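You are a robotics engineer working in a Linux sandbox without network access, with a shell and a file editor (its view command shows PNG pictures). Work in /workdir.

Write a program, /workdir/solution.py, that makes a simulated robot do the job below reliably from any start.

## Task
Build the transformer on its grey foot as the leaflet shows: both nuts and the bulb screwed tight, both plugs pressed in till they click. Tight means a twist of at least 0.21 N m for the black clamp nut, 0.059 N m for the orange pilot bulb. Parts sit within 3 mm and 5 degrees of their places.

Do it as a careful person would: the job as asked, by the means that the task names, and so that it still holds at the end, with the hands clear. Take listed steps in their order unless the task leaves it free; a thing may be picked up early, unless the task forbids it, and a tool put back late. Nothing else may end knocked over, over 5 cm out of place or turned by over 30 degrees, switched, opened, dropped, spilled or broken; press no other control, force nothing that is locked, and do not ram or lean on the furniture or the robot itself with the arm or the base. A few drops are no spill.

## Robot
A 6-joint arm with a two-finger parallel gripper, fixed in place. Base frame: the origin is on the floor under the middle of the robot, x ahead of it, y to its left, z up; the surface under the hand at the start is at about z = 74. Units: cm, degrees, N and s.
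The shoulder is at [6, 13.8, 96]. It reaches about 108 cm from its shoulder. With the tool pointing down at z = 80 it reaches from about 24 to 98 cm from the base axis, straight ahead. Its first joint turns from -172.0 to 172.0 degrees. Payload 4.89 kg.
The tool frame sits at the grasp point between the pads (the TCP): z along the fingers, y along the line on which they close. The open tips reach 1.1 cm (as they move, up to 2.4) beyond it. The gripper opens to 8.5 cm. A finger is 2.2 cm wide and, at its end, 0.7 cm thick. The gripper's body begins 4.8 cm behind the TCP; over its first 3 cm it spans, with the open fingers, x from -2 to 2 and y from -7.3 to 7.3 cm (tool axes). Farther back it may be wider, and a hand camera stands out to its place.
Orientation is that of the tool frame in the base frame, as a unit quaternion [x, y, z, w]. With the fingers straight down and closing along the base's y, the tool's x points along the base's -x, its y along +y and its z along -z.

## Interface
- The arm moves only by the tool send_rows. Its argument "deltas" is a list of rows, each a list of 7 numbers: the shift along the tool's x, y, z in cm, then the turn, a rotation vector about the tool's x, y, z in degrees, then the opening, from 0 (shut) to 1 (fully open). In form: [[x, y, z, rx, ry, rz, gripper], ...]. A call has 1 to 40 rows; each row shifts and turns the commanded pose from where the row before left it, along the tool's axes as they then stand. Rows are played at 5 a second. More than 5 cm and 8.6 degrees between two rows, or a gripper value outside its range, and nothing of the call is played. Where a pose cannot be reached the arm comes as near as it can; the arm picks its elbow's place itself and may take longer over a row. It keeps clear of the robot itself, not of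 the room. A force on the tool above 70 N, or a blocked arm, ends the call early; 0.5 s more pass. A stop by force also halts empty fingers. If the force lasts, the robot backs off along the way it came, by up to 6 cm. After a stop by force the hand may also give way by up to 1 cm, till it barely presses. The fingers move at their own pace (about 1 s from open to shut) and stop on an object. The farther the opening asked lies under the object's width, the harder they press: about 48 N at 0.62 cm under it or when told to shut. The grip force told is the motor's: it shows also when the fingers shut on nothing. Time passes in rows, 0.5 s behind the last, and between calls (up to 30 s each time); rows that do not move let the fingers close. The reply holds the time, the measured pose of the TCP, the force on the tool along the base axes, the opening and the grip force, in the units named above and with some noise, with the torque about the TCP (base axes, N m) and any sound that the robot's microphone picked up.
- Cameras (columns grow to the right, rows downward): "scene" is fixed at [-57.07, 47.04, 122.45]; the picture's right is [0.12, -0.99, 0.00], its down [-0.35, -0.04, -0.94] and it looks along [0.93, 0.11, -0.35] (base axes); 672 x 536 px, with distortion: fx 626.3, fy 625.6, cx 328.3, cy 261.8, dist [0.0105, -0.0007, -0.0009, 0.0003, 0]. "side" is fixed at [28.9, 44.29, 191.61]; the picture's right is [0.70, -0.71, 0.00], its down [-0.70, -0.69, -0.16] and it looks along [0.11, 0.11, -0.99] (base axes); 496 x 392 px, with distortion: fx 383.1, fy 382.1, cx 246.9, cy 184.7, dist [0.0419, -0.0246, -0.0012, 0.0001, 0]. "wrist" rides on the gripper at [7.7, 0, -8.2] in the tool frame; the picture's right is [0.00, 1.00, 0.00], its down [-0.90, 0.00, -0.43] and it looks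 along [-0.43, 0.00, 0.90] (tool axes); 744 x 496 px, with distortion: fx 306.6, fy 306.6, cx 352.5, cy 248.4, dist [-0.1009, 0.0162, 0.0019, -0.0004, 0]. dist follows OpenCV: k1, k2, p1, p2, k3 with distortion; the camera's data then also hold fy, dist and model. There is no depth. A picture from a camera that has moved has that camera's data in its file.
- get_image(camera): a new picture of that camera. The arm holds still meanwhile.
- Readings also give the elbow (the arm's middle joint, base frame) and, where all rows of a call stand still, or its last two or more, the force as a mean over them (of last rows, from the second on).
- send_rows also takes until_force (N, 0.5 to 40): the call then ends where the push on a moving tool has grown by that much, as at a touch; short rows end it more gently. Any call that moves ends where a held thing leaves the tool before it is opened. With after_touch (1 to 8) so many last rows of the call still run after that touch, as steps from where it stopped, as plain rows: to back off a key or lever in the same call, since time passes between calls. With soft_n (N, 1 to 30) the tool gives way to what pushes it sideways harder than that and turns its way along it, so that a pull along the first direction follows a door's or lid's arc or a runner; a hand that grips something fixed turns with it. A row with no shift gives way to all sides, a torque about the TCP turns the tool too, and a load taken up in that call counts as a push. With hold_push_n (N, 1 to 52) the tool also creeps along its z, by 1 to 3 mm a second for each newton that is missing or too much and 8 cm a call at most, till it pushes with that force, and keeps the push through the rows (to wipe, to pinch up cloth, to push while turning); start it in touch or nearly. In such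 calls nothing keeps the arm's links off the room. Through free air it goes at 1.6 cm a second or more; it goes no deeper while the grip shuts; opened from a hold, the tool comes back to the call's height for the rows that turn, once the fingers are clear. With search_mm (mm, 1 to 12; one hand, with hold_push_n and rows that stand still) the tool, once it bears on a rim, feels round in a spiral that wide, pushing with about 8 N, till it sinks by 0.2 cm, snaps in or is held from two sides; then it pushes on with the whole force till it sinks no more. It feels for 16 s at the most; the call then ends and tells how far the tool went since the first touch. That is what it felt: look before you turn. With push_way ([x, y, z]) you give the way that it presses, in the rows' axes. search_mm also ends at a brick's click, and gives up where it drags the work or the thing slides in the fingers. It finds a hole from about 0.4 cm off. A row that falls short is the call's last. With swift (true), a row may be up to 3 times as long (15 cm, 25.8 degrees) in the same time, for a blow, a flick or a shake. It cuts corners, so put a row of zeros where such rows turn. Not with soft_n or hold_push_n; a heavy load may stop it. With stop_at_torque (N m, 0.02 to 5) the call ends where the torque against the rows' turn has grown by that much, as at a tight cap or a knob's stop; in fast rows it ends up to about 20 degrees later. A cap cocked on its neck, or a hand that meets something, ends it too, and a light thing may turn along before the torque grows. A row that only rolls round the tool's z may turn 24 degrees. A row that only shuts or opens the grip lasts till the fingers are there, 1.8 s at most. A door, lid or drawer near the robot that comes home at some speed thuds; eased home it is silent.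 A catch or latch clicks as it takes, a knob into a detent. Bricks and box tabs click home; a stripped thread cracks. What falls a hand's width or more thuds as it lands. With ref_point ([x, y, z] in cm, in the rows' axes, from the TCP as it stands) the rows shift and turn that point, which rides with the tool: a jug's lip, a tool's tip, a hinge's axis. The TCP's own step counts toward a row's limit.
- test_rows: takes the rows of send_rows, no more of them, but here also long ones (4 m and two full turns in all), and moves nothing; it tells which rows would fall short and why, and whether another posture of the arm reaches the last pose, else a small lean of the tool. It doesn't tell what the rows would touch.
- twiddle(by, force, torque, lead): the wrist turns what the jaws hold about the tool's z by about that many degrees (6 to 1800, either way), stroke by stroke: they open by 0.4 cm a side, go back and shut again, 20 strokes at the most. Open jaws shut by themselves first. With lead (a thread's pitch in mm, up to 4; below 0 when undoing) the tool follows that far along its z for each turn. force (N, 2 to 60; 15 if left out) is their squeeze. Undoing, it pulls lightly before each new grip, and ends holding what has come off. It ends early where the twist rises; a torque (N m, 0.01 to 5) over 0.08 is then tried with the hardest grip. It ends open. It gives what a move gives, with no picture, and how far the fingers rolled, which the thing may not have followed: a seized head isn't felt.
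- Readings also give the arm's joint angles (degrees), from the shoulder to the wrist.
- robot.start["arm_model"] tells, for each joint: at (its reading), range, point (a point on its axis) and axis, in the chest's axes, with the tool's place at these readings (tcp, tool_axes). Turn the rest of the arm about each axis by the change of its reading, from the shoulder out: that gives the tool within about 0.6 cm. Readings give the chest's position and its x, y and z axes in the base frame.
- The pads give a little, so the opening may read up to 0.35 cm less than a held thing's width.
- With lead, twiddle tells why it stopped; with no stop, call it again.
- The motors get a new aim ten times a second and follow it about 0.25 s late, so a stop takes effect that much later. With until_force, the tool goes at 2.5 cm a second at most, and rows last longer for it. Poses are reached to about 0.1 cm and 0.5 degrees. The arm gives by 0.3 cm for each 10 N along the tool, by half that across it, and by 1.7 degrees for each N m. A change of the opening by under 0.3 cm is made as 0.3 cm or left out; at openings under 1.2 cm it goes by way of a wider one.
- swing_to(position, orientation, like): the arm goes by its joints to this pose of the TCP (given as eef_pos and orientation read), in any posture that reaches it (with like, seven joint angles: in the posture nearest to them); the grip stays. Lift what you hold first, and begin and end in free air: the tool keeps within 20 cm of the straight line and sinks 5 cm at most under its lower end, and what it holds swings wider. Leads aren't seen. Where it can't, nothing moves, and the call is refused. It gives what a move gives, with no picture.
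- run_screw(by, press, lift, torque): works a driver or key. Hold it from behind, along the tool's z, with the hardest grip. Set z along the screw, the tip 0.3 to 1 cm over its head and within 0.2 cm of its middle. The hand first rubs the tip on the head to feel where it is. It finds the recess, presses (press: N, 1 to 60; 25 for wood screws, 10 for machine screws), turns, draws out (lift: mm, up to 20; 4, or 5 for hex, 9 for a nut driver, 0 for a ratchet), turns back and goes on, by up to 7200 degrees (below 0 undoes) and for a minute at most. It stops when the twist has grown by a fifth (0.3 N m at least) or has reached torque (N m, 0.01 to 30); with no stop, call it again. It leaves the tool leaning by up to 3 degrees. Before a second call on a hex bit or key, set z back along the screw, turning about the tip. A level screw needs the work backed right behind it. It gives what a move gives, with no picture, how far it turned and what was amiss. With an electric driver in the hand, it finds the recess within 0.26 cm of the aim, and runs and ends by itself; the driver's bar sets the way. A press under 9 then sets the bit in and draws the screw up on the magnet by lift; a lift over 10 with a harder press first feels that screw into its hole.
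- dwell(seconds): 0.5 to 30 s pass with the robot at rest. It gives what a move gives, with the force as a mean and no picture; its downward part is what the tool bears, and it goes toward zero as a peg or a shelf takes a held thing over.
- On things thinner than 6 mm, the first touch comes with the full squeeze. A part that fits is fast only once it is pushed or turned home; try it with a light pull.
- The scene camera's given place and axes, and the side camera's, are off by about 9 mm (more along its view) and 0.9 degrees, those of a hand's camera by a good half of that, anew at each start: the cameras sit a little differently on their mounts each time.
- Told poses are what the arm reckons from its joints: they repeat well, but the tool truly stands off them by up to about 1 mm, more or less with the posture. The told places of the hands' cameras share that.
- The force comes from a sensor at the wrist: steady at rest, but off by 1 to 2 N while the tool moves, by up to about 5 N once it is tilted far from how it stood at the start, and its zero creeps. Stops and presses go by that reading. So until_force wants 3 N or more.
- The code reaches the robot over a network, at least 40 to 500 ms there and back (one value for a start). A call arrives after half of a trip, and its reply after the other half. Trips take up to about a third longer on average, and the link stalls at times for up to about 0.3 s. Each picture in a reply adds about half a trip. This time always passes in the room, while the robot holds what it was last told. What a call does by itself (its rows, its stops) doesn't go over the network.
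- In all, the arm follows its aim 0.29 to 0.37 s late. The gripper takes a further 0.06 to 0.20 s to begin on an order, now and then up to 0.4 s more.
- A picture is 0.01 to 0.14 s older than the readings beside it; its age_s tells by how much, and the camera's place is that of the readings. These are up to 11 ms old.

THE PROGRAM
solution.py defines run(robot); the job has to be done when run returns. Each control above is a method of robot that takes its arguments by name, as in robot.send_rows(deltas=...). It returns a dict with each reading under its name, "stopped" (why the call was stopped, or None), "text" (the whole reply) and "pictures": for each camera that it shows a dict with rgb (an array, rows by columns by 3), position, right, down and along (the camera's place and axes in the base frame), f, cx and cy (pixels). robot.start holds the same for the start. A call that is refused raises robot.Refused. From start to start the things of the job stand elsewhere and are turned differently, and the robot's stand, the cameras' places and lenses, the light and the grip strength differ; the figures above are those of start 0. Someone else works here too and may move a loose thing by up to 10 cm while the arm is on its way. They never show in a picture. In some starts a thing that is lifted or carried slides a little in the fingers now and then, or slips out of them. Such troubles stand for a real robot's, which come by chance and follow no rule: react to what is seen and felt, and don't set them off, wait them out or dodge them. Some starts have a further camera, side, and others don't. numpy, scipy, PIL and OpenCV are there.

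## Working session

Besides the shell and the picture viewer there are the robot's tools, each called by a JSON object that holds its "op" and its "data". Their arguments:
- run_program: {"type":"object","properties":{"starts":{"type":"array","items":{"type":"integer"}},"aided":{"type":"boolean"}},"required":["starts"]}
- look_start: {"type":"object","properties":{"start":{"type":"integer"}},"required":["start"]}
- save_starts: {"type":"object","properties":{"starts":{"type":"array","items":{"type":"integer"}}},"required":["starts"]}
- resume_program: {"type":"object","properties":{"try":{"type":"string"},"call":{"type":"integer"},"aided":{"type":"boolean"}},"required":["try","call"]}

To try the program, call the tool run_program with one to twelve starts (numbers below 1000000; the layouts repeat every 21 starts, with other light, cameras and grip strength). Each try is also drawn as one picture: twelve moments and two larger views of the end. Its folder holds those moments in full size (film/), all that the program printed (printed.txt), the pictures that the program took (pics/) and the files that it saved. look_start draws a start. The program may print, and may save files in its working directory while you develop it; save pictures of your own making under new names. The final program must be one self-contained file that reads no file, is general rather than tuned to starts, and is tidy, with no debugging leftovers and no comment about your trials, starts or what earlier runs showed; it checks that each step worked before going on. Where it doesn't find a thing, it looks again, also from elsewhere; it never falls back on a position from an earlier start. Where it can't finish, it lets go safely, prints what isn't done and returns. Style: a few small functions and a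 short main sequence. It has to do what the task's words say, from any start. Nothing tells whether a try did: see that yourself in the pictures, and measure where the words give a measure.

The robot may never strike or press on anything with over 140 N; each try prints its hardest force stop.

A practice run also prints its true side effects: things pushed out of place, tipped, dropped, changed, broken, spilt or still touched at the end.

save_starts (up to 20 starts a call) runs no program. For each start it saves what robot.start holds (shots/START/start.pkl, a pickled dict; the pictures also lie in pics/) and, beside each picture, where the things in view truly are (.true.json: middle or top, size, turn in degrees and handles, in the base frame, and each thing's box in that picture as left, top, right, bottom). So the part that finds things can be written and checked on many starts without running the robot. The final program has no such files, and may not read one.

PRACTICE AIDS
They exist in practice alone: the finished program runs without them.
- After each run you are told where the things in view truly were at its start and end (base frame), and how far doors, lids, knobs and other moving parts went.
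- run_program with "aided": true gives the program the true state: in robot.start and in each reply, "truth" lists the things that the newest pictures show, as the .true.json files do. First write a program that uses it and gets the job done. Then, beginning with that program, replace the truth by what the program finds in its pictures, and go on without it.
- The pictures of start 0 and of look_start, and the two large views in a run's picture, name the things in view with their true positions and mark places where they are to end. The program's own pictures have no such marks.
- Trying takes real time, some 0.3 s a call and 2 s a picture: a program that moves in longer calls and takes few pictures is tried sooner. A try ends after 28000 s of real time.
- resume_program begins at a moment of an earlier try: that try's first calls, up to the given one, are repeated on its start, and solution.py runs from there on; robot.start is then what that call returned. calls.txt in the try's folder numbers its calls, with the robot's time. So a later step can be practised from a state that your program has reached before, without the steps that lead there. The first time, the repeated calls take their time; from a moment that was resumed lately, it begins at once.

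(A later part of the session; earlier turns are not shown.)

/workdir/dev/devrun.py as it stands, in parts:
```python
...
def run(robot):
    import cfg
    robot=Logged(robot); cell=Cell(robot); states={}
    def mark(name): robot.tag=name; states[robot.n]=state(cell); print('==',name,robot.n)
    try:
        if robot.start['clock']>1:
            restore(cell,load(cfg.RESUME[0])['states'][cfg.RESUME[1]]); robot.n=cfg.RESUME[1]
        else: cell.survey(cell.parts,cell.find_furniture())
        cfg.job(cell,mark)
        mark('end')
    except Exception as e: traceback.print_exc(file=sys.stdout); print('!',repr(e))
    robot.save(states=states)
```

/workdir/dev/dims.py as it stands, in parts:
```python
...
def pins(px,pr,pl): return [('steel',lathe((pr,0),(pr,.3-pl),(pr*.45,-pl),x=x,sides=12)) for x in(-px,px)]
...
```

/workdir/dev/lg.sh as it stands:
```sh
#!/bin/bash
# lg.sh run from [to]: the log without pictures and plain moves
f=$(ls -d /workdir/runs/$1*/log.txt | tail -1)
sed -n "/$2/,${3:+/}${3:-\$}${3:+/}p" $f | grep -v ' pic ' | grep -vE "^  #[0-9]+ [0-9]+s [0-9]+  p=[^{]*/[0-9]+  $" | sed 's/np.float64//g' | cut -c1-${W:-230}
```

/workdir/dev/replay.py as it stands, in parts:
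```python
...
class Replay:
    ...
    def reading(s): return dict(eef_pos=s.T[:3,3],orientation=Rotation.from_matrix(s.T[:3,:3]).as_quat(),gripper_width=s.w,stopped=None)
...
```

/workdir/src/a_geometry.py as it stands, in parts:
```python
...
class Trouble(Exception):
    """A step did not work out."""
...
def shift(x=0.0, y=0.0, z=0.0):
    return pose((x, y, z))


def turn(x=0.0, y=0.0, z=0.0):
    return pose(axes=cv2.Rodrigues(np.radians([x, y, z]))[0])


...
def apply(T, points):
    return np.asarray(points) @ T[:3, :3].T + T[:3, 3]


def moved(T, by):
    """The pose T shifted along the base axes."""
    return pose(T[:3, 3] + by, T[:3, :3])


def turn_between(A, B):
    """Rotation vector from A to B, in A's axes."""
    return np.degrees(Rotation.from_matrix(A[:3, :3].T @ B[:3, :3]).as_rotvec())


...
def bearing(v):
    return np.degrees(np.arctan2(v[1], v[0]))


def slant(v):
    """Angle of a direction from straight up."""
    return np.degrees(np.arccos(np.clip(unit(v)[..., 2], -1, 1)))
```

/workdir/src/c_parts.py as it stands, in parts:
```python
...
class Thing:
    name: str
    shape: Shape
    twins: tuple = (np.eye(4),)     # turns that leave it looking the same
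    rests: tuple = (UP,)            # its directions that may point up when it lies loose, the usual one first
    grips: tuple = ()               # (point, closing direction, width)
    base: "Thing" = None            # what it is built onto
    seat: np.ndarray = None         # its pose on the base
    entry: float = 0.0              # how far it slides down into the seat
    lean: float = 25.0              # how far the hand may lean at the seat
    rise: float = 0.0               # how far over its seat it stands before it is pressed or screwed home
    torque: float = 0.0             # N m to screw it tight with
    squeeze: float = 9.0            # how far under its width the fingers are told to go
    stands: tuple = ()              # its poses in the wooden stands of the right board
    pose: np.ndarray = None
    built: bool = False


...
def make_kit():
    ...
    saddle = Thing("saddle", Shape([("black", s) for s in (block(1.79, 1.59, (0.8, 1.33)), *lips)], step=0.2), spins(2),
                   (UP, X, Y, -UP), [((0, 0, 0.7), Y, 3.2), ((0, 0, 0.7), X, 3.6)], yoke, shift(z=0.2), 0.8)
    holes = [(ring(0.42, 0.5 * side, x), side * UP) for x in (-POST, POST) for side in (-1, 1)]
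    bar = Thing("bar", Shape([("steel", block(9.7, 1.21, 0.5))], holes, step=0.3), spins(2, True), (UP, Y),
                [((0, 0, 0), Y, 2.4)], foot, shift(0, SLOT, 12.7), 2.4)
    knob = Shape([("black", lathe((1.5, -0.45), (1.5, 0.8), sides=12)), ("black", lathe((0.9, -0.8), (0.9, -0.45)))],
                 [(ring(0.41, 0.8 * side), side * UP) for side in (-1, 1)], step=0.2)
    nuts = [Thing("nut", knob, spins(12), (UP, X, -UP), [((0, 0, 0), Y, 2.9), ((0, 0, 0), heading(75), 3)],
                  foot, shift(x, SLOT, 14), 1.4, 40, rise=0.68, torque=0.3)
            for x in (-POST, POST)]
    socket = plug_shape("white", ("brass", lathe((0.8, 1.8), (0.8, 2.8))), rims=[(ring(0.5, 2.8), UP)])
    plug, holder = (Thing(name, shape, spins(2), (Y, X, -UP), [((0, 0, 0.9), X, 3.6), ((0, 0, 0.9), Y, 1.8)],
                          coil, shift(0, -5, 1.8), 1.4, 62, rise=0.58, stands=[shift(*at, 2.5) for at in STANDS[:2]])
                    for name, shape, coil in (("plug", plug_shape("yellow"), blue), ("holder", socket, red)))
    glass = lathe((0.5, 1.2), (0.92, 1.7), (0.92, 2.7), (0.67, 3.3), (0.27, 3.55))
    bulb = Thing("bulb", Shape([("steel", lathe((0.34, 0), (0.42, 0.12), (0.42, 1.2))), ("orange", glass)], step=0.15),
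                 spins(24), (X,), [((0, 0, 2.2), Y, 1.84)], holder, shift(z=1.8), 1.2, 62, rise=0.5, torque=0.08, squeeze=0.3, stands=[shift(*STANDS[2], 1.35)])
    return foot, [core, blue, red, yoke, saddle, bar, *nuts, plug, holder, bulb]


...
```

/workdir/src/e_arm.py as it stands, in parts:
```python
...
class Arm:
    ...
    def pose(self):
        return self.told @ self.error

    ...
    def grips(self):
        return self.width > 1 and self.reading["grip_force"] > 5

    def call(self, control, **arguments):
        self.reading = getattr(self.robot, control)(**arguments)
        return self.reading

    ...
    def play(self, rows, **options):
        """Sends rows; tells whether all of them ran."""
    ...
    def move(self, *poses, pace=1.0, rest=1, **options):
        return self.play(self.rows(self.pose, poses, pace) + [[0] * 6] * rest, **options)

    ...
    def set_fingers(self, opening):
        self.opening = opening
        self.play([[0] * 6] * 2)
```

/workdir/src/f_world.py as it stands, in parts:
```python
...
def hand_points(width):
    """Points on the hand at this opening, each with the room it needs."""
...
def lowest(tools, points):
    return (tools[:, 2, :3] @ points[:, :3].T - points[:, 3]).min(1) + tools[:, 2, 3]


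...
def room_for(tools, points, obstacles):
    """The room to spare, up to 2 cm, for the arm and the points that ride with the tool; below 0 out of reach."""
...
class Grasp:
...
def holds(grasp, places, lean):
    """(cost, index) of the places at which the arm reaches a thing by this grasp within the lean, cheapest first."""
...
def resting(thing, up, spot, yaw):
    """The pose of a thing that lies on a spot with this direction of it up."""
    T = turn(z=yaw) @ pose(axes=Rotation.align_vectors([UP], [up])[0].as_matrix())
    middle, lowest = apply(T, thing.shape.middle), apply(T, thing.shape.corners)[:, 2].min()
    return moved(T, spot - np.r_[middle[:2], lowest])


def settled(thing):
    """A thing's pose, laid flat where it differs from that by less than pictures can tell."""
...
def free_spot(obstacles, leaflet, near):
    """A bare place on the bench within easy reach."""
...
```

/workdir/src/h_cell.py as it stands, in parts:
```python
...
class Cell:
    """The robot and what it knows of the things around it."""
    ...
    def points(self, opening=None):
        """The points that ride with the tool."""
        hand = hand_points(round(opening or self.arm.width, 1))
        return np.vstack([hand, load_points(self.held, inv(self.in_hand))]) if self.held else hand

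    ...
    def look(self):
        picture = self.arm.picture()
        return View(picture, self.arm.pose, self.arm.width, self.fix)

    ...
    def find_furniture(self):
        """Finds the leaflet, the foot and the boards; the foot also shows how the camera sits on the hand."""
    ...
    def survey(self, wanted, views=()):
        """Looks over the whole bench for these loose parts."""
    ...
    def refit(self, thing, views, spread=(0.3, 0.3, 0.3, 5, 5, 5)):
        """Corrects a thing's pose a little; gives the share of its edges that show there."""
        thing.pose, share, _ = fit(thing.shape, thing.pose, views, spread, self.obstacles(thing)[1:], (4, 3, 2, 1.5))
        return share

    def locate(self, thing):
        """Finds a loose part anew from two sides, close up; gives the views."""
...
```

View /workdir/v/a.png

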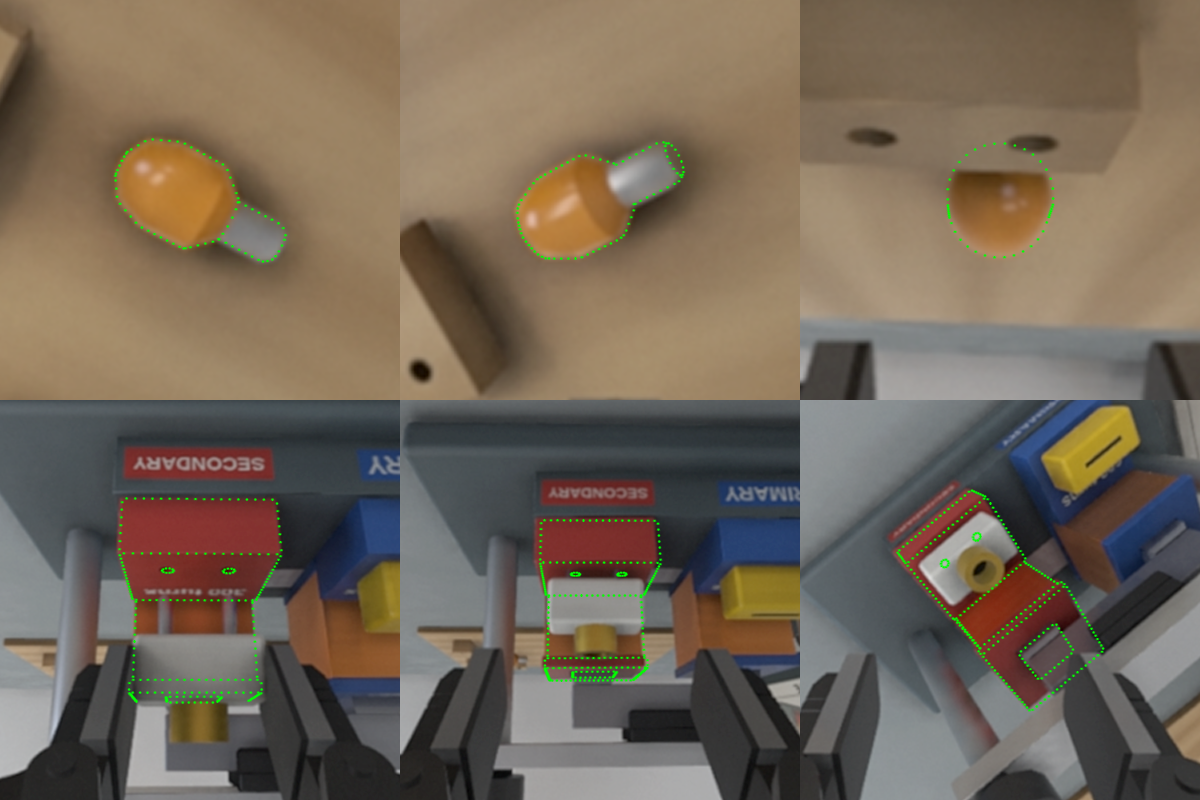

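```bash
cd /workdir; export OMP_NUM_THREADS=1; python - <<'EOF'
s=open('src/i_job.py').read()
a=s.index('def take('); b=s.index('def sight_held')
s=s[:a]+'''def approach(cell, thing, views, plan):
    """Brings the open hand before a thing; tells whether the thing still shows there."""
    cell.arm.set_fingers(plan.grasp.opening)
    cell.arm.go(*plan.way, rest=2)
    thing.pose, view = plan.start, cell.look()
    share = cell.refit(thing, [*views, view]), cell.refit(thing, [view], np.full(6, 1e-3))
    g = plan.grasp; print("take", thing.name, "shift", np.array(gap(plan.start, thing.pose)), np.array(share), "lean", slant(-(plan.start @ g.pose)[:3, 2]).round(), "grasp", g.pose[:3, 3], g.pose[:3, 1], g.pose[:3, 2], round(g.opening, 1), plan.base and plan.base.name)
    return share[1] > 0.45 * share[0]


def take(cell, thing, grasp):
    """Grips the thing before the hand and lifts it."""
    arm, tool = cell.arm, settled(thing) @ grasp.pose
    arm.go(tool @ shift(z=-3), rest=2)
    arm.go(tool, until_force=8, rest=2)
    arm.set_fingers(max(grasp.width - thing.squeeze, 0))
    if not arm.grips() or abs(arm.width - grasp.width + 0.1) > 0.35:
        raise Trouble(f"the fingers missed the {thing.name}")
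    cell.held, cell.gripped, cell.in_hand = thing, inv(grasp.pose), inv(grasp.pose)
    arm.go(moved(arm.pose, UP * (4 + thing.entry * (thing.pose[2, 3] > BENCH + 1.6))), pace=0.3)


'''+s[b:]
s=s.replace("(0.05, 0.05, 0.01, 0.05, 0.05, 1), others","(0.02, 0.02, 0.01, 0.05, 0.05, 0.5), others")
a=s.index('def place('); b=s.index('def stand_over')
s=s[:a]+'''def place(cell, thing):
    """Brings a loose part into its seat, gripping it anew on the way where it has to."""
    doubted = np.eye(4)
    for _ in range(6):
        views = cell.locate(thing)
        plan = choose(cell, thing)
        if not approach(cell, thing, views, plan) and gap(doubted, plan.start)[0] > 0.5:
            doubted = plan.start
            continue
        take(cell, thing, plan.grasp)
        if plan.base:
            insert(cell, thing, plan)
        else:
            put_down(cell, plan.goal)
        let_go(cell, plan.grasp.opening)
        if plan.base is thing.base:
            return
    raise Trouble(f"the {thing.name} can't be gripped so that it goes in")


'''+s[b:]
s=s.replace('''    seat = thing.base.pose @ thing.seat
    views = [cell.look()]
''','''    seat = thing.base.pose @ thing.seat
    if thing.pose is None or np.linalg.norm(apply(thing.pose, thing.shape.middle) - apply(seat, thing.shape.middle)) > 2:
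        return False
    views = [cell.look()]
''')
a=s.index('def mount(')
s=s[:a]+'''def mount(cell, thing):
    """One step of the leaflet."""
    if not sits(cell, thing, thing.rise):
        place(cell, thing)
        if not sits(cell, thing, thing.rise):
            raise Trouble(f"the {thing.name} does not sit in its place")
    if thing.rise:
        (screw if thing.torque else press)(cell, thing)
        thing.pose = moved(thing.pose, UP * ((thing.base.pose @ thing.seat)[2, 3] - thing.pose[2, 3]))
        if not sits(cell, thing, 0):
            raise Trouble(f"the {thing.name} is not home")
    thing.built = True


def set_aside(cell):
    """Lays the held thing on a bare place, however it sits in the fingers."""
    arm, thing, obstacles = cell.arm, cell.held, cell.obstacles()
    arm.move(moved(arm.pose, UP * (thing.entry + 2)), pace=0.2, until_force=25)
    grasp, spot = Grasp(inv(cell.in_hand), round(arm.width, 1), 0, 0), free_spot(obstacles, cell.leaflet.pose, arm.pose[:3, 3])
    places = np.array([resting(thing, up, spot, yaw) @ twin for up in thing.rests for yaw in range(0, 360, 30) for twin in thing.twins])
    for _, i in holds(grasp, places, 65):
        if room_for(places[[i]] @ grasp.pose, hand_points(grasp.width), obstacles)[0] > 0:
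            return put_down(cell, places[i])
    tool = pose(spot + 12 * UP) @ turn(z=bearing(spot - SHOULDER)) @ turn(y=180)
    put_down(cell, moved(tool, UP * (BENCH - lowest(tool[None], cell.points())[0])) @ cell.in_hand)


def recover(cell):
    """Empties the hand and draws it back after a step has failed."""
    arm, thing = cell.arm, cell.held
    if thing and arm.grips():
        set_aside(cell)
    elif thing:
        cell.held, thing.pose = None, resting(thing, thing.rests[0], np.r_[arm.pose[:2, 3], BENCH], 0)
    let_go(cell, min(max(arm.width + 1.2, 3), OPEN))


def persist(cell, step, *arguments):
    """Tries a step until it has worked."""
    for tries_left in range(5, -1, -1):
        try:
            return step(cell, *arguments)
        except Trouble as trouble:
            print(f"! Trouble: {trouble}.")
            recover(cell)
            if not tries_left:
                raise
'''
open('src/i_job.py','w').write(s)
EOF
cat > dev/cfg.py <<'EOF'
from i_job import *
RESUME=('017_start18',308)
def job(cell,mark):
    for p in cell.parts:
        if not p.built: mark(p.name); mount(cell,p)
EOF
```

```text
(no output)
```

{"op": "resume_program", "data": {"try": "runs/017_start18", "call": 308}}

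```text
start 18: the program ran to its end; ended at 1074 s after 34 calls; force stops 0; side effects: none; picture: runs/018_start18/film.png
truly, at the start (base frame, cm): transformer foot middle [70.4, 11.0, 81.3], turned -176.0 degrees; iron core middle [56.6, 33.6, 78.8], turned -51.0 degrees; blue coil middle [96.3, 40.0, 76.6], turned 52.0 degrees; red coil middle [48.9, -40.8, 77.2], turned -79.0 degrees; iron yoke middle [57.0, 44.9, 75.9], turned -144.0 degrees; rubber saddle middle [41.7, 13.1, 74.7], turned -168.0 degrees; clamp bar middle [73.2, 47.5, 76.2], turned -59.0 degrees; black clamp nut middle [73.8, -39.1, 75.7], turned 157.0 degrees; black clamp nut middle [68.1, -7.1, 74.8], turned -12.0 degrees; yellow link plug middle [77.8, -44.8, 74.9], turned 161.0 degrees; white bulb holder middle [75.5, -13.8, 74.9], turned 104.0 degrees; orange pilot bulb middle [60.6, -28.6, 75.8], turned -86.0 degrees; left transformer parts board middle [62.9, 41.3, 74.8], turned -59.0 degrees; transformer leaflet middle [93.1, 7.0, 87.3], turned -90.0 degrees
truly, at the end (base frame, cm): transformer foot middle [70.4, 11.0, 81.3], turned -176.0 degrees; iron core middle [70.4, 10.0, 79.7], turned 4.0 degrees; blue coil middle [73.8, 12.2, 80.4], turned -176.0 degrees; red coil middle [66.8, 11.8, 80.4], turned -177.0 degrees; iron yoke middle [70.4, 9.8, 84.6], turned -177.0 degrees; rubber saddle middle [70.3, 9.7, 85.5], turned -177.0 degrees; clamp bar middle [70.5, 10.0, 86.7], turned 4.0 degrees; black clamp nut middle [62.2, 9.4, 88.0], turned 96.0 degrees; black clamp nut middle [78.6, 10.6, 88.0], turned 13.0 degrees; yellow link plug middle [73.6, 15.2, 79.8], turned 4.0 degrees; white bulb holder middle [66.7, 14.8, 80.3], turned 4.0 degrees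; orange pilot bulb middle [66.6, 14.8, 83.2], turned 51.0 degrees; transformer leaflet middle [93.1, 7.0, 87.3], turned -90.0 degrees; left transformer parts board middle [62.9, 41.3, 74.8], turned -59.0 degrees
```

```bash
cd /workdir; dev/lg.sh 018 '== bulb'
```

```text
== bulb 308
locate bulb 1.16 [-0.03  0.03 -0.03]
take bulb shift [0.08 2.27] [0.79 0.44] lean 52.0 grasp [1.85 0.   3.38] [0. 1. 0.] [-0.61  0.   -0.79] 3.4 holder
  #317 949s 3 until_force=8 p=59.02 -28.70 77.59 F=-0.3 1.1 0.3 M=-0.10 0.00 -0.03 w=3.49/0  
   slid? 0.4 0.8
   held [-0.1   0.    0.02] [0.   0.2  0.01] 0.8
      base [ 0.   -0.01 -0.  ] [-0.   0.  -0.1] 0.6
   held [0. 0. 0.] [ 0.01 -0.03  0.  ] 0.73
      base [-0.  0.  0.] [ 0.    0.   -0.04] 0.65
  #325 964s 7 until_force=7 p=67.39 16.38 85.42 F=-1.6 -2.1 0.5 M=0.17 -0.21 0.06 w=1.76/17 stopped in row 7: touch 
down to -0.03
sits bulb [-0.02  0.03  0.59] [-0.37  0.17 -0.26] 0.9
  #335 979s 3 until_force=8 p=66.61 14.80 86.12 F=-1.0 -0.2 0.5 M=0.04 -0.14 0.01 w=3.04/0  
  #336 1043s twiddle by=1080 force=20 torque=0.08 lead=1.2 p=66.69 14.86 85.70 F=-1.3 -0.4 -0.4 M=0.05 -0.16 0.01 w=2.65/0  {'fingers rolled': 960.0, 'strokes': 6}
  #337 1068s twiddle by=1080 force=20 torque=0.08 lead=1.2 p=66.73 14.84 85.71 F=-1.7 0.2 -0.3 M=-0.02 -0.22 0.00 w=2.65/0 the twist at the wrist rose to the torque asked for {'fingers rolled': 102.0, 'strokes': 3}
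sits bulb [-0.05 -0.01  0.13] [1.08 0.58 1.23] 0.91
== end 342
```

```bash
cd /workdir; cat > dev/cfg.py <<'EOF'
from i_job import *
RESUME=('018_start18',342)
def ramp(cell,th,grip,n,step,lim):
    arm=cell.arm; mid,_,w=th.grips[0]
    arm.go(stand_over(cell,th,mid[2]-.45,w+1.2),until_force=8,rest=2)
    arm.set_fingers(grip); arm.play(STILL*4); m0=arm.reading['torque'][2]; T0=arm.told; out=[]
    for i in range(n):
        arm.play([[0,0,0,0,0,step]]+STILL*3); m=arm.reading['torque'][2]-m0
        out.append(f"{turn_between(T0,arm.told)[2]:.1f}:{m:.3f}{arm.reading.get('heard','')}")
        if abs(m)>lim or 'heard' in arm.reading: break
    print('RAMP',th.name,' '.join(out)); let_go(cell,w+1.2)
def job(cell,mark):
    ramp(cell,cell.parts[10],0,30,1.5,.5)
    ramp(cell,cell.parts[7],0,30,1.5,1.5)
    cell.arm.go(stand_over(cell,cell.parts[6],-.45,4.1),until_force=8,rest=2)
    r=cell.arm.call('twiddle',by=360,force=20,torque=.3,lead=1.2); print(r['text'])
EOF
```

```text
(no output)
```

{"op": "resume_program", "data": {"try": "runs/018_start18", "call": 342}}

```text
start 18: the program ran to its end; ended at 1220 s after 84 calls; force stops 0; side effects: none; picture: runs/019_start18/film.png
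truly, at the start (base frame, cm): transformer foot middle [70.4, 11.0, 81.3], turned -176.0 degrees; iron core middle [56.6, 33.6, 78.8], turned -51.0 degrees; blue coil middle [96.3, 40.0, 76.6], turned 52.0 degrees; red coil middle [48.9, -40.8, 77.2], turned -79.0 degrees; iron yoke middle [57.0, 44.9, 75.9], turned -144.0 degrees; rubber saddle middle [41.7, 13.1, 74.7], turned -168.0 degrees; clamp bar middle [73.2, 47.5, 76.2], turned -59.0 degrees; black clamp nut middle [73.8, -39.1, 75.7], turned 157.0 degrees; black clamp nut middle [68.1, -7.1, 74.8], turned -12.0 degrees; yellow link plug middle [77.8, -44.8, 74.9], turned 161.0 degrees; white bulb holder middle [75.5, -13.8, 74.9], turned 104.0 degrees; orange pilot bulb middle [60.6, -28.6, 75.8], turned -86.0 degrees; left transformer parts board middle [62.9, 41.3, 74.8], turned -59.0 degrees; transformer leaflet middle [93.1, 7.0, 87.3], turned -90.0 degrees
truly, at the end (base frame, cm): transformer foot middle [70.4, 11.0, 81.3], turned -176.0 degrees; iron core middle [70.4, 10.0, 79.7], turned 3.0 degrees; blue coil middle [73.8, 12.2, 80.4], turned -177.0 degrees; red coil middle [66.9, 11.7, 80.4], turned -179.0 degrees; iron yoke middle [70.4, 9.8, 84.6], turned -177.0 degrees; rubber saddle middle [70.3, 9.7, 85.5], turned -177.0 degrees; clamp bar middle [70.5, 10.0, 86.7], turned 4.0 degrees; black clamp nut middle [62.2, 9.4, 88.0], turned 82.0 degrees; black clamp nut middle [78.6, 10.6, 88.0], turned 15.0 degrees; yellow link plug middle [73.6, 15.2, 79.8], turned 3.0 degrees; white bulb holder middle [66.8, 14.8, 80.3], turned 1.0 degrees; orange pilot bulb middle [66.7, 14.8, 83.3], turned 44.0 degrees; transformer leaflet middle [93.1, 7.0, 87.3], turned -90.0 degrees; left transformer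 parts board middle [62.9, 41.3, 74.8], turned -59.0 degrees; right transformer parts board middle [66.6, -28.8, 75.2], turned -88.0 degrees
```

```bash
cd /workdir; grep -E "RAMP" runs/019*/log.txt; tail -22 runs/019*/log.txt | cut -c1-400 | grep -vE "^(chest|elbow|joint|orient|eef)"
```

```text
RAMP bulb 1.2:0.050 2.6:0.110 3.9:0.120 5.5:0.130 6.8:0.160 8.4:0.280 9.8:0.340 11.2:0.380 12.6:0.390 13.9:0.430 15.6:0.420 17.1:0.360 18.7:0.380 20.2:0.370 21.6:0.360 22.9:0.340 24.8:0.320 26.3:0.300 27.9:0.260 29.5:0.270 31.1:0.190 32.3:0.180 33.9:0.200 35.4:0.220 36.9:0.250 38.3:0.300 39.7:0.350 41.1:0.390 42.4:0.420 44.0:0.440
RAMP nut 0.8:0.440 2.3:0.320 4.1:0.240 5.4:0.330 7.1:0.160 8.5:0.210 10.2:0.290 11.8:0.300 13.4:0.280 14.9:0.050 16.3:0.060 18.1:0.050 19.3:0.310 20.5:0.480 21.5:0.540 23.0:0.580 24.3:0.630 26.0:0.520 27.3:0.610 29.0:0.490 30.2:0.550 31.8:0.840 33.4:0.660 34.8:0.710 36.3:0.650 37.9:0.740 39.2:0.710 40.9:0.710 42.2:0.820 44.0:0.750
  #421 1201s 2  p=62.56 9.41 94.90 F=-1.4 -0.2 -1.2 M=0.03 -0.19 -0.02 w=4.12/0  
  #422 1204s 8  p=78.68 10.56 93.82 F=-1.6 -0.2 -0.5 M=0.01 -0.29 0.01 w=4.12/0  
  #423 pic 3 
  #424 1205s 3  p=78.68 10.57 91.86 F=-1.6 -0.2 -0.4 M=0.04 -0.26 0.00 w=4.12/0  
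  #425 1207s 3 until_force=8 p=78.57 10.50 89.83 F=-1.6 -0.4 -0.2 M=0.07 -0.21 0.01 w=4.12/0  
  #426 1220s twiddle by=360 force=20 torque=0.3 lead=1.2 p=78.57 10.58 89.85 F=-1.6 -0.2 -0.6 M=0.03 -0.19 -0.01 w=4.41/0 the twist at the wrist rose to the torque asked for {'fingers rolled': 7.0, 'strokes': 2}
clock: 1220.3
ft_force: [-1.4, -0.2, -0.6]
mean force: [-1.59, -0.23, -0.55]
torque: [0.03, -0.19, -0.01]
gripper_width: 4.41
grip_force: 0.2
fingers rolled: 7.0
strokes: 2
stopped: the twist at the wrist rose to the torque asked for
== end 426
```

```bash
cd /workdir; export OMP_NUM_THREADS=1; python - <<'EOF'
s=open('src/i_job.py').read()
a=s.index('def screw('); b=s.index('def sits(')
s=s[:a]+'''def tighten(arm, thing, width):
    """Turns on in small steps until the wrist measures well over the twist asked for; gives the twist."""
    arm.set_fingers(arm.width)
    zero, twist = arm.reading["torque"][2], 0
    arm.set_fingers(max(width - 1.5 * thing.squeeze, 0))
    for _ in range(12):
        if twist > 1.35 * thing.torque + 0.015 or not arm.play([[0, 0, 0, 0, 0, 1.5], *STILL]):
            break
        twist = arm.reading["torque"][2] - zero
    print("   twist", round(twist, 3), _)
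    return twist


def screw(cell, thing):
    """Turns a nut or the bulb down until it is tight."""
    arm, (middle, _, width) = cell.arm, thing.grips[0]
    arm.go(stand_over(cell, thing, middle[2] - 0.45, width + 1.2), until_force=8, rest=2)
    for _ in range(6):
        if arm.call("twiddle", by=1080, force=20, torque=1.35 * thing.torque, lead=1.2)["stopped"]:
            break
    twist = tighten(arm, thing, width)
    let_go(cell, width + 1.2)
    if twist < 1.2 * thing.torque:
        raise Trouble(f"the {thing.name} did not come tight")


'''+s[b:]
s+='''

def survey_all(cell):
    cell.survey(cell.parts, cell.find_furniture())


def run(robot):
    cell = Cell(robot)
    try:
        persist(cell, survey_all)
        for thing in cell.parts:
            persist(cell, mount, thing)
        print("The transformer is built.")
    except (Trouble, robot.Refused) as trouble:
        print(f"Stopped because {trouble}. Not mounted: {', '.join(p.name for p in cell.parts if not p.built)}.")
'''
s=s.replace('''    arm.play(STILL * 15, hold_push_n=50)
    print("PRESSED", arm.reading["text"][-400:].replace("\\n", " | "))
''','''    arm.play(STILL * 15, hold_push_n=50)
''')
open('src/i_job.py','w').write(s)
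s=open('src/c_parts.py').read()
s=s.replace("torque=0.3)","torque=0.21)").replace("torque=0.08,","torque=0.059,").replace("# N m to screw it tight with","# N m at which it counts as tight")
open('src/c_parts.py','w').write(s)
s=open('dev/devrun.py').read()
s=s.replace("else: cell.survey(cell.parts,cell.find_furniture())","else: persist(cell,survey_all); print('found',*(f'{p.name} {apply(p.pose,p.shape.middle).round(1) if p.pose is not None else None};' for p in (cell.foot,*cell.parts,cell.leaflet,*cell.boards)))")
s=s.replace("print('==',name,robot.n)","print('==',name,robot.n,'t=%.0f'%(time.time()-t0))").replace("states={}","states={}; t0=time.time()")
open('dev/devrun.py','w').write(s)
EOF
cat > dev/cfg.py <<'EOF'
from i_job import *
RESUME=None
def job(cell,mark):
    for p in cell.parts:
        if not p.built: mark(p.name); persist(cell,mount,p)
EOF
```

```text
(no output)
```

{"op": "run_program", "data": {"starts": [0,1]}}

```text
start 0: the program ran to its end; ended at 324 s after 132 calls; force stops 0; side effects: none; picture: runs/020_start0/film.png
truly, at the start (base frame, cm): transformer foot middle [42.7, 56.8, 81.3], turned -53.0 degrees; iron core middle [23.5, 50.5, 77.9], turned 16.0 degrees; blue coil middle [19.1, 61.0, 77.5], turned -131.0 degrees; red coil middle [80.1, 37.7, 77.3], turned 42.0 degrees; iron yoke middle [9.8, 85.1, 75.9], turned -60.0 degrees; rubber saddle middle [36.9, 89.8, 74.7], turned -58.0 degrees; clamp bar middle [25.1, 86.7, 76.2], turned -33.0 degrees; black clamp nut middle [83.5, 24.4, 74.8], turned 83.0 degrees; black clamp nut middle [76.1, 48.0, 74.8], turned -61.0 degrees; yellow link plug middle [29.6, 46.0, 74.9], turned 73.0 degrees; white bulb holder middle [60.7, 51.5, 74.9], turned -153.0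 degrees; orange pilot bulb middle [63.7, 15.1, 75.8], turned -14.0 degrees; right transformer parts board middle [64.4, 27.1, 75.2], turned -32.0 degrees
truly, at the end (base frame, cm): transformer foot middle [42.7, 56.8, 81.3], turned -53.0 degrees; iron core middle [43.5, 57.5, 79.7], turned 127.0 degrees; blue coil middle [39.8, 59.2, 80.4], turned -53.0 degrees; red coil middle [44.0, 53.5, 80.4], turned -54.0 degrees; iron yoke middle [43.5, 57.5, 84.6], turned -53.0 degrees; rubber saddle middle [36.9, 89.8, 74.7], turned -58.0 degrees; clamp bar middle [25.1, 86.7, 76.2], turned -33.0 degrees; black clamp nut middle [83.5, 24.4, 74.8], turned 83.0 degrees; black clamp nut middle [76.1, 48.0, 74.8], turned -61.0 degrees; yellow link plug middle [29.6, 46.0, 74.9], turned 73.0 degrees; white bulb holder middle [60.7, 51.5, 74.9], turned -153.0 degrees; orange pilot bulb middle [63.2, 32.8, 75.8], turned 7.0 degrees; left transformer parts board middle [18.6, 76.6, 74.8], turned -33.0 degrees; transformer leaflet middle [60.4, 71.6, 87.3], turned -44.0 degrees
! Trouble: the arm stopped on its way: out of reach.
! Trouble: no place to look from.
! Trouble('the arm stopped on its way: out of reach')

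start 1: the program ran to its end; ended at 2330 s after 959 calls; force stops 0; side effects: none; picture: runs/020_start1/film.png
truly, at the start (base frame, cm): transformer foot middle [64.6, -7.0, 81.3], turned 104.0 degrees; iron core middle [86.0, 20.7, 77.9], turned -164.0 degrees; blue coil middle [58.5, 18.7, 77.5], turned -118.0 degrees; red coil middle [53.5, -30.9, 77.5], turned -27.0 degrees; iron yoke middle [49.0, 20.3, 75.9], turned -83.0 degrees; rubber saddle middle [43.5, 40.2, 74.7], turned -67.0 degrees; clamp bar middle [74.0, 31.4, 76.2], turned -75.0 degrees; black clamp nut middle [47.8, -55.1, 75.7], turned 154.0 degrees; black clamp nut middle [75.7, -40.0, 75.7], turned -83.0 degrees; yellow link plug middle [71.4, -56.2, 74.9], turned -82.0 degrees; white bulb holder middle [56.8, -60.6, 74.9], turned -131.0 degrees; orange pilot bulb middle [61.3, -51.3, 75.8], turned 129.0 degrees; left transformer parts board middle [62.4, 28.3, 74.8], turned -75.0 degrees; transformer leaflet middle [88.1, -8.0, 87.3], turned -90.0 degrees
truly, at the end (base frame, cm): transformer foot middle [64.6, -7.0, 81.3], turned 104.0 degrees; iron core middle [63.6, -7.3, 79.7], turned 104.0 degrees; blue coil middle [66.4, -10.2, 80.4], turned 105.0 degrees; red coil middle [64.7, -3.4, 80.4], turned 103.0 degrees; iron yoke middle [63.6, -7.2, 84.6], turned 103.0 degrees; rubber saddle middle [63.6, -7.2, 85.5], turned 103.0 degrees; clamp bar middle [63.6, -7.2, 86.7], turned -76.0 degrees; black clamp nut middle [61.6, 0.7, 88.0], turned 142.0 degrees; black clamp nut middle [65.6, -15.2, 88.0], turned -131.0 degrees; yellow link plug middle [69.3, -9.4, 79.8], turned 105.0 degrees; white bulb holder middle [67.7, -2.8, 80.3], turned 103.0 degrees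; orange pilot bulb middle [34.3, -74.1, 74.6], turned -101.0 degrees; right transformer parts board middle [59.6, -41.4, 75.2], turned -79.0 degrees
! Trouble: the plug does not go in.
! Trouble: the arm stopped on its way: stopped in row 1: the force on the tool changed by as much as was asked; the commanded pose now lies on the row's line, as far along as the tool got.
! Trouble: the arm stopped on its way: stopped in row 1: the force on the tool changed by as much as was asked; the commanded pose now lies on the row's line, as far along as the tool got.
! Trouble: the holder does not go in.
! Trouble: the bulb is not to be found.
! Trouble: the bulb is not to be found.
! Trouble: the bulb is not to be found.
! Trouble: the bulb is not to be found.
! Trouble: the bulb is not to be found.
! Trouble: the bulb is not to be found.
! Trouble('the bulb is not to be found')
```

```bash
cd /workdir; ls runs | tail -3; for r in runs/020*; do echo $r; grep -E "^(==|!|sits|down|searched|rocked|   twist|   slid)" $r/log.txt | cut -c1-110; done
```

```text
019_start18
020_start0
020_start1
runs/020_start0
== core 32 t=91
   slid? 0.56 0.84
down to -0.01
sits core [-0.03 -0.01 -0.02] [ 0.17  0.14 -0.04] 0.86
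== blue coil 54 t=144
down to -0.08
sits blue coil [-0.03  0.09 -0.04] [ 0.02 -0.01  0.04] 0.85
== red coil 76 t=185
   slid? 0.38 0.9
down to -0.03
sits red coil [-0.03  0.04  0.  ] [ 0.06 -0.32 -0.38] 0.83
== yoke 98 t=241
down to 0.12
sits yoke [-0.06  0.02 -0.11] [ 1.38  0.38 -0.02] 0.95
== saddle 120 t=282
! Trouble: the arm stopped on its way: out of reach.
! Trouble: no place to look from.
! Trouble('the arm stopped on its way: out of reach')
runs/020_start1
== core 32 t=96
   slid? 0.53 0.75
down to 0.13
sits core [-0.   -0.   -0.05] [ 0.1  -0.1   0.11] 0.73
== blue coil 54 t=150
   slid? 0.22 0.86
down to -0.02
sits blue coil [-0.04  0.01  0.01] [-0.05  0.23  0.12] 0.8
== red coil 76 t=202
down to -0.03
sits red coil [-0.07  0.02  0.03] [-0.09  0.08 -0.19] 0.83
== yoke 106 t=259
down to 0.02
sits yoke [ 0.07 -0.    0.  ] [ 0.36  0.02 -0.11] 0.96
== saddle 128 t=292
   slid? 0.16 0.72
down to 0.2
sits saddle [-0.04 -0.05  0.02] [0.2  0.05 0.13] 0.84
== bar 150 t=336
down to -0.06
sits bar [ 0.02 -0.03  0.04] [ 0.12 -0.4  -0.08] 0.95
== nut 172 t=375
down to 0.09
sits nut [-0.    0.    0.79] [-0.37  0.45  0.85] 0.82
   twist 0.33 1
sits nut [0.   0.01 0.02] [-0.27  0.27  0.94] 0.78
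== nut 210 t=637
down to 0.12
sits nut [-0.02  0.01  0.71] [-0.05  0.1   0.12] 0.92
   twist 0.3 6
sits nut [0.04 0.01 0.03] [-1.06 -0.37 -3.33] 0.82
== plug 253 t=938
down to 0.07
   slid? 0.53 0.84
down to 0.83
searched to 0.57
rocked to 0.56
down to 0.79
searched to 0.55
rocked to 0.54
down to 0.78
searched to 0.51
rocked to 0.51
! Trouble: the plug does not go in.
down to 0.04
down to 0.48
searched to 0.03
sits plug [0.02 0.13 0.55] [-1.85 -1.94  0.79] 0.97
sits plug [-0.01  0.05 -0.02] [-1.11 -2.3   0.44] 0.94
== holder 384 t=1354
! Trouble: the arm stopped on its way: stopped in row 1: the force on the tool changed by as much as was asked
! Trouble: the arm stopped on its way: stopped in row 1: the force on the tool changed by as much as was asked
down to 1.49
searched to 1.46
down to 1.49
searched to 1.46
down to 1.48
searched to 1.46
! Trouble: the holder does not go in.
down to 1.43
searched to 1.44
down to 1.44
searched to 0.05
down to 0.1
sits holder [-0.   -0.03  0.68] [-0.31 -0.6  -0.21] 0.9
sits holder [-0.06 -0.06  0.05] [-0.75 -0.46 -0.15] 0.9
== bulb 503 t=1672
! Trouble: the bulb is not to be found.
! Trouble: the bulb is not to be found.
! Trouble: the bulb is not to be found.
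! Trouble: the bulb is not to be found.
! Trouble: the bulb is not to be found.
! Trouble: the bulb is not to be found.
! Trouble('the bulb is not to be found')
```

```bash
cd /workdir; grep -v ' pic ' runs/020_start0/log.txt | sed -n '/== saddle/,$p' | cut -c1-250 | head -30; grep -E "^(found|take|   held|   slid)" runs/020_start0/log.txt | cut -c1-330;  grep -E "^(found|take|   held|   slid)" runs/020_start1/log.txt | cut -c1-200 | head -34
```

```text
== saddle 120 t=282
  #121 276s 10  p=36.67 86.74 84.35 F=0.1 0.6 -0.1 M=0.11 0.02 0.05 w=3.64/0  
  #123 281s 16  p=33.77 87.48 84.02 F=0.4 0.2 -0.6 M=-0.09 0.02 0.00 w=3.64/0  
locate saddle 1.18 [-0.03 -0.05 -0.01]
  #125 285s 2  p=33.77 87.48 84.02 F=0.5 0.4 -0.3 M=-0.05 0.05 0.02 w=4.84/0  
  #126 287s 8  p=37.12 88.82 81.71 F=-0.9 -0.9 -0.2 M=0.16 -0.04 0.00 w=4.84/0  
take saddle shift [0.03 1.19] [0.82 0.74] lean 8.0 grasp [0.25 0.   2.61] [0. 1. 0.] [-0.13  0.   -0.99] 4.8 yoke
  #128 289s 3  p=37.23 89.22 80.02 F=-0.7 -0.3 -0.1 M=0.07 -0.08 -0.01 w=4.84/0  {'out of reach, approached as far as the arm can': 'row 1 (row 1: joint 3 at its end (1 is at the shoulder); short by 0.4 cm and 1.0 degrees)'}
! Trouble: the arm stopped on its way: out of reach.
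  #129 290s 2  p=37.24 89.19 80.00 F=-0.6 -0.4 0.1 M=0.07 -0.03 0.00 w=6.04/0  
  #130 293s 5  p=37.52 88.52 84.95 F=-0.1 -0.3 -0.9 M=0.06 0.03 0.01 w=6.04/0  
! Trouble: no place to look from.
  #131 323s 2  p=37.53 88.52 84.95 F=-0.1 -0.3 -1.1 M=0.08 -0.01 -0.01 w=7.24/0  
  #132 324s 5  p=37.54 88.29 86.60 F=-0.3 -0.3 -1.4 M=0.07 -0.02 0.00 w=7.24/0  {'out of reach, approached as far as the arm can': 'row 2 (row 2: joint 3 at its end (1 is at the shoulder); short by 1.7 cm and 0.0 degrees)'}
Traceback (most recent call last):
  File "/workdir/src/i_job.py", line 263, in persist
    return step(cell, *arguments)
  File "/workdir/src/i_job.py", line 225, in mount
    place(cell, thing)
    ~~~~~^^^^^^^^^^^^^
  File "/workdir/src/i_job.py", line 145, in place
    views = cell.locate(thing)
  File "/workdir/src/h_cell.py", line 150, in locate
    spot, views = apply(thing.pose, thing.shape.middle), self.close_ups(thing, 9 * (attempt == 1))
                                                         ~~~~~~~~~~~~~~^^^^^^^^^^^^^^^^^^^^^^^^^^^
  File "/workdir/src/h_cell.py", line 135, in close_ups
    views.append(self.look_at(apply(thing.pose, thing.shape.middle), 17 + thing.shape.radius + farther, views, thing))
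                 ~~~~~~~~~~~~^^^^^^^^^^^^^^^^^^^^^^^^^^^^^^^^^^^^^^^^^^^^^^^^^^^^^^^^^^^^^^^^^^^^^^^^^^^^^^^^^^^^^^^^
  File "/workdir/src/h_cell.py", line 56, in look_at
    raise Trouble("no place to look from")
found foot [42.7 56.8 81.4]; core [23.5 50.5 78. ]; blue coil [19.1 61.  77.6]; red coil [80.1 37.7 77.3]; yoke [ 9.7 85.1 75.9]; saddle [36.9 89.9 74.8]; bar [25.1 86.7 76.3]; nut [83.5 24.5 74.9]; nut [76.1 48.1 74.9]; plug [29.6 46.  75. ]; holder [60.7 51.5 75. ]; bulb [63.7 15.1 75.8]; leaflet [58.9 70.2 87.3]; board [18.5 
take core shift [0.02 0.13] [0.74 0.68] lean 0.0 grasp [3.5 0.  7.9] [0. 1. 0.] [ 0.  0. -1.] 3.6 foot
   slid? 0.56 0.84
   held [-0.3   0.02  0.17] [-0.   -3.57  0.03] 0.84
   held [ 0.02  0.   -0.01] [-0.02  0.08  0.01] 0.83
take blue coil shift [0.02 0.18] [0.86 0.8 ] lean 0.0 grasp [0.   0.   4.85] [ 0. -1.  0.] [-0.  0. -1.] 6.2 core
   held [-0.07  0.04 -0.04] [-0.15 -0.33 -0.14] 0.84
   held [ 0. -0. -0.] [ 0.01 -0.02  0.02] 0.84
take red coil shift [0.02 0.17] [0.92 0.92] lean 6.0 grasp [-0.14  0.    4.84] [0. 1. 0.] [ 0.13  0.   -0.99] 6.2 core
   held [-0.03  0.01 -0.04] [-0.06 -0.51 -0.03] 0.84
   slid? 0.38 0.9
   held [-0.11  0.03  0.53] [-0.21 -3.95 -0.02] 0.9
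take yoke shift [0.07 1.61] [0.9  0.88] lean 4.0 grasp [0. 0. 2.] [ 0. -1.  0.] [-0.  0. -1.] 3.6 core
   held [0.01 0.02 0.01] [ 0.01 -0.07 -0.  ] 0.67
   held [0.02 0.   0.01] [-0.01 -0.04 -0.02] 0.68
take saddle shift [0.03 1.19] [0.82 0.74] lean 8.0 grasp [0.25 0.   2.61] [0. 1. 0.] [-0.13  0.   -0.99] 4.8 yoke
found foot [64.6 -6.9 81.4]; core [85.9 20.8 78. ]; blue coil [58.4 18.8 77.6]; red coil [ 53.5 -30.8  77.5]; yoke [48.9 20.4 76. ]; saddle [43.5 40.2 74.8]; bar [73.9 31.5 76.2]; nut [ 75.6 -39.8  75
take core shift [0.04 0.2 ] [0.72 0.83] lean 0.0 grasp [3.5 0.  7.9] [ 0. -1.  0.] [-0.  0. -1.] 3.6 foot
   slid? 0.53 0.75
   held [0.33 0.05 0.05] [0.06 2.63 0.01] 0.75
   held [0.   0.01 0.  ] [-0.04  0.03 -0.04] 0.77
take blue coil shift [0.04 0.43] [0.82 0.83] lean 0.0 grasp [0.   0.   4.85] [ 0. -1.  0.] [-0.  0. -1.] 6.2 core
   slid? 0.22 0.86
   held [0.02 0.04 1.14] [ 0.2   0.28 -0.03] 0.86
   held [-0.01  0.01  0.02] [ 0.11  0.03 -0.01] 0.84
take red coil shift [0.05 0.35] [0.83 0.82] lean 0.0 grasp [-0.    0.    4.85] [0. 1. 0.] [ 0.  0. -1.] 6.2 core
   held [-0.03  0.06 -0.02] [-0.02 -0.31  0.04] 0.88
   held [ 0.  0. -0.] [-0.01  0.    0.02] 0.87
take yoke shift [0.01 0.24] [0.91 0.87] lean 2.0 grasp [ 0.   0.  -1.7] [0. 1. 0.] [0. 0. 1.] 3.6 core
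   held [ 0.    0.05 -0.01] [ 0.06 -0.29  0.07] 0.88
   held [-0.  0.  0.] [ 0.01  0.02 -0.01] 0.86
take saddle shift [0.01 0.21] [0.78 0.83] lean 3.0 grasp [0.   0.   2.62] [ 0. -1.  0.] [-0.  0. -1.] 4.8 yoke
   slid? 0.16 0.72
   held [ 0.11 -0.    0.2 ] [ 0.    2.55 -0.  ] 0.72
   held [ 0.   -0.    0.01] [ 0.01  0.14 -0.01] 0.72
take bar shift [0.09 2.04] [0.96 0.95] lean 3.0 grasp [ 0.    0.   -1.98] [ 0. -1.  0.] [0. 0. 1.] 4.0 foot
   held [ 0.01  0.08 -0.  ] [ 0.05 -0.01 -0.  ] 0.78
   held [-0.01 -0.01  0.  ] [-0.01 -0.03  0.07] 0.66
take nut shift [0.01 0.44] [0.85 0.81] lean 1.0 grasp [-0.    0.    1.65] [0. 1. 0.] [ 0.  0. -1.] 4.5 foot
   held [-0.04  0.04 -0.02] [ 0.04  0.06 -0.  ] 0.8
   held [-0. -0. -0.] [-0.    0.03  0.  ] 0.81
take nut shift [0.02 0.39] [0.85 0.82] lean 1.0 grasp [-0.    0.    1.65] [0. 1. 0.] [ 0.  0. -1.] 4.5 foot
   held [0.   0.04 0.01] [ 0.04 -0.02  0.  ] 0.92
   held [ 0. -0. -0.] [-0.01  0.    0.  ] 0.82
take plug shift [0.01 0.61] [0.98 0.96] lean 45.0 grasp [0.   1.61 2.51] [1. 0. 0.] [ 0.   -0.71 -0.71] 4.3 board
   held [-0.02  0.03 -0.01] [-0.03  0.12  0.01] 0.86
   held [-0.  0. -0.] [ 0.   -0.   -0.01] 0.86
take plug shift [0.   0.78] [0.98 0.95] lean 3.0 grasp [0.   0.   2.48] [1. 0. 0.] [ 0. -0. -1.] 5.2 blue coil
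   slid? 0.53 0.84
   held [-0.1   0.   -0.04] [-0.03 -7.86  0.04] 0.84
```

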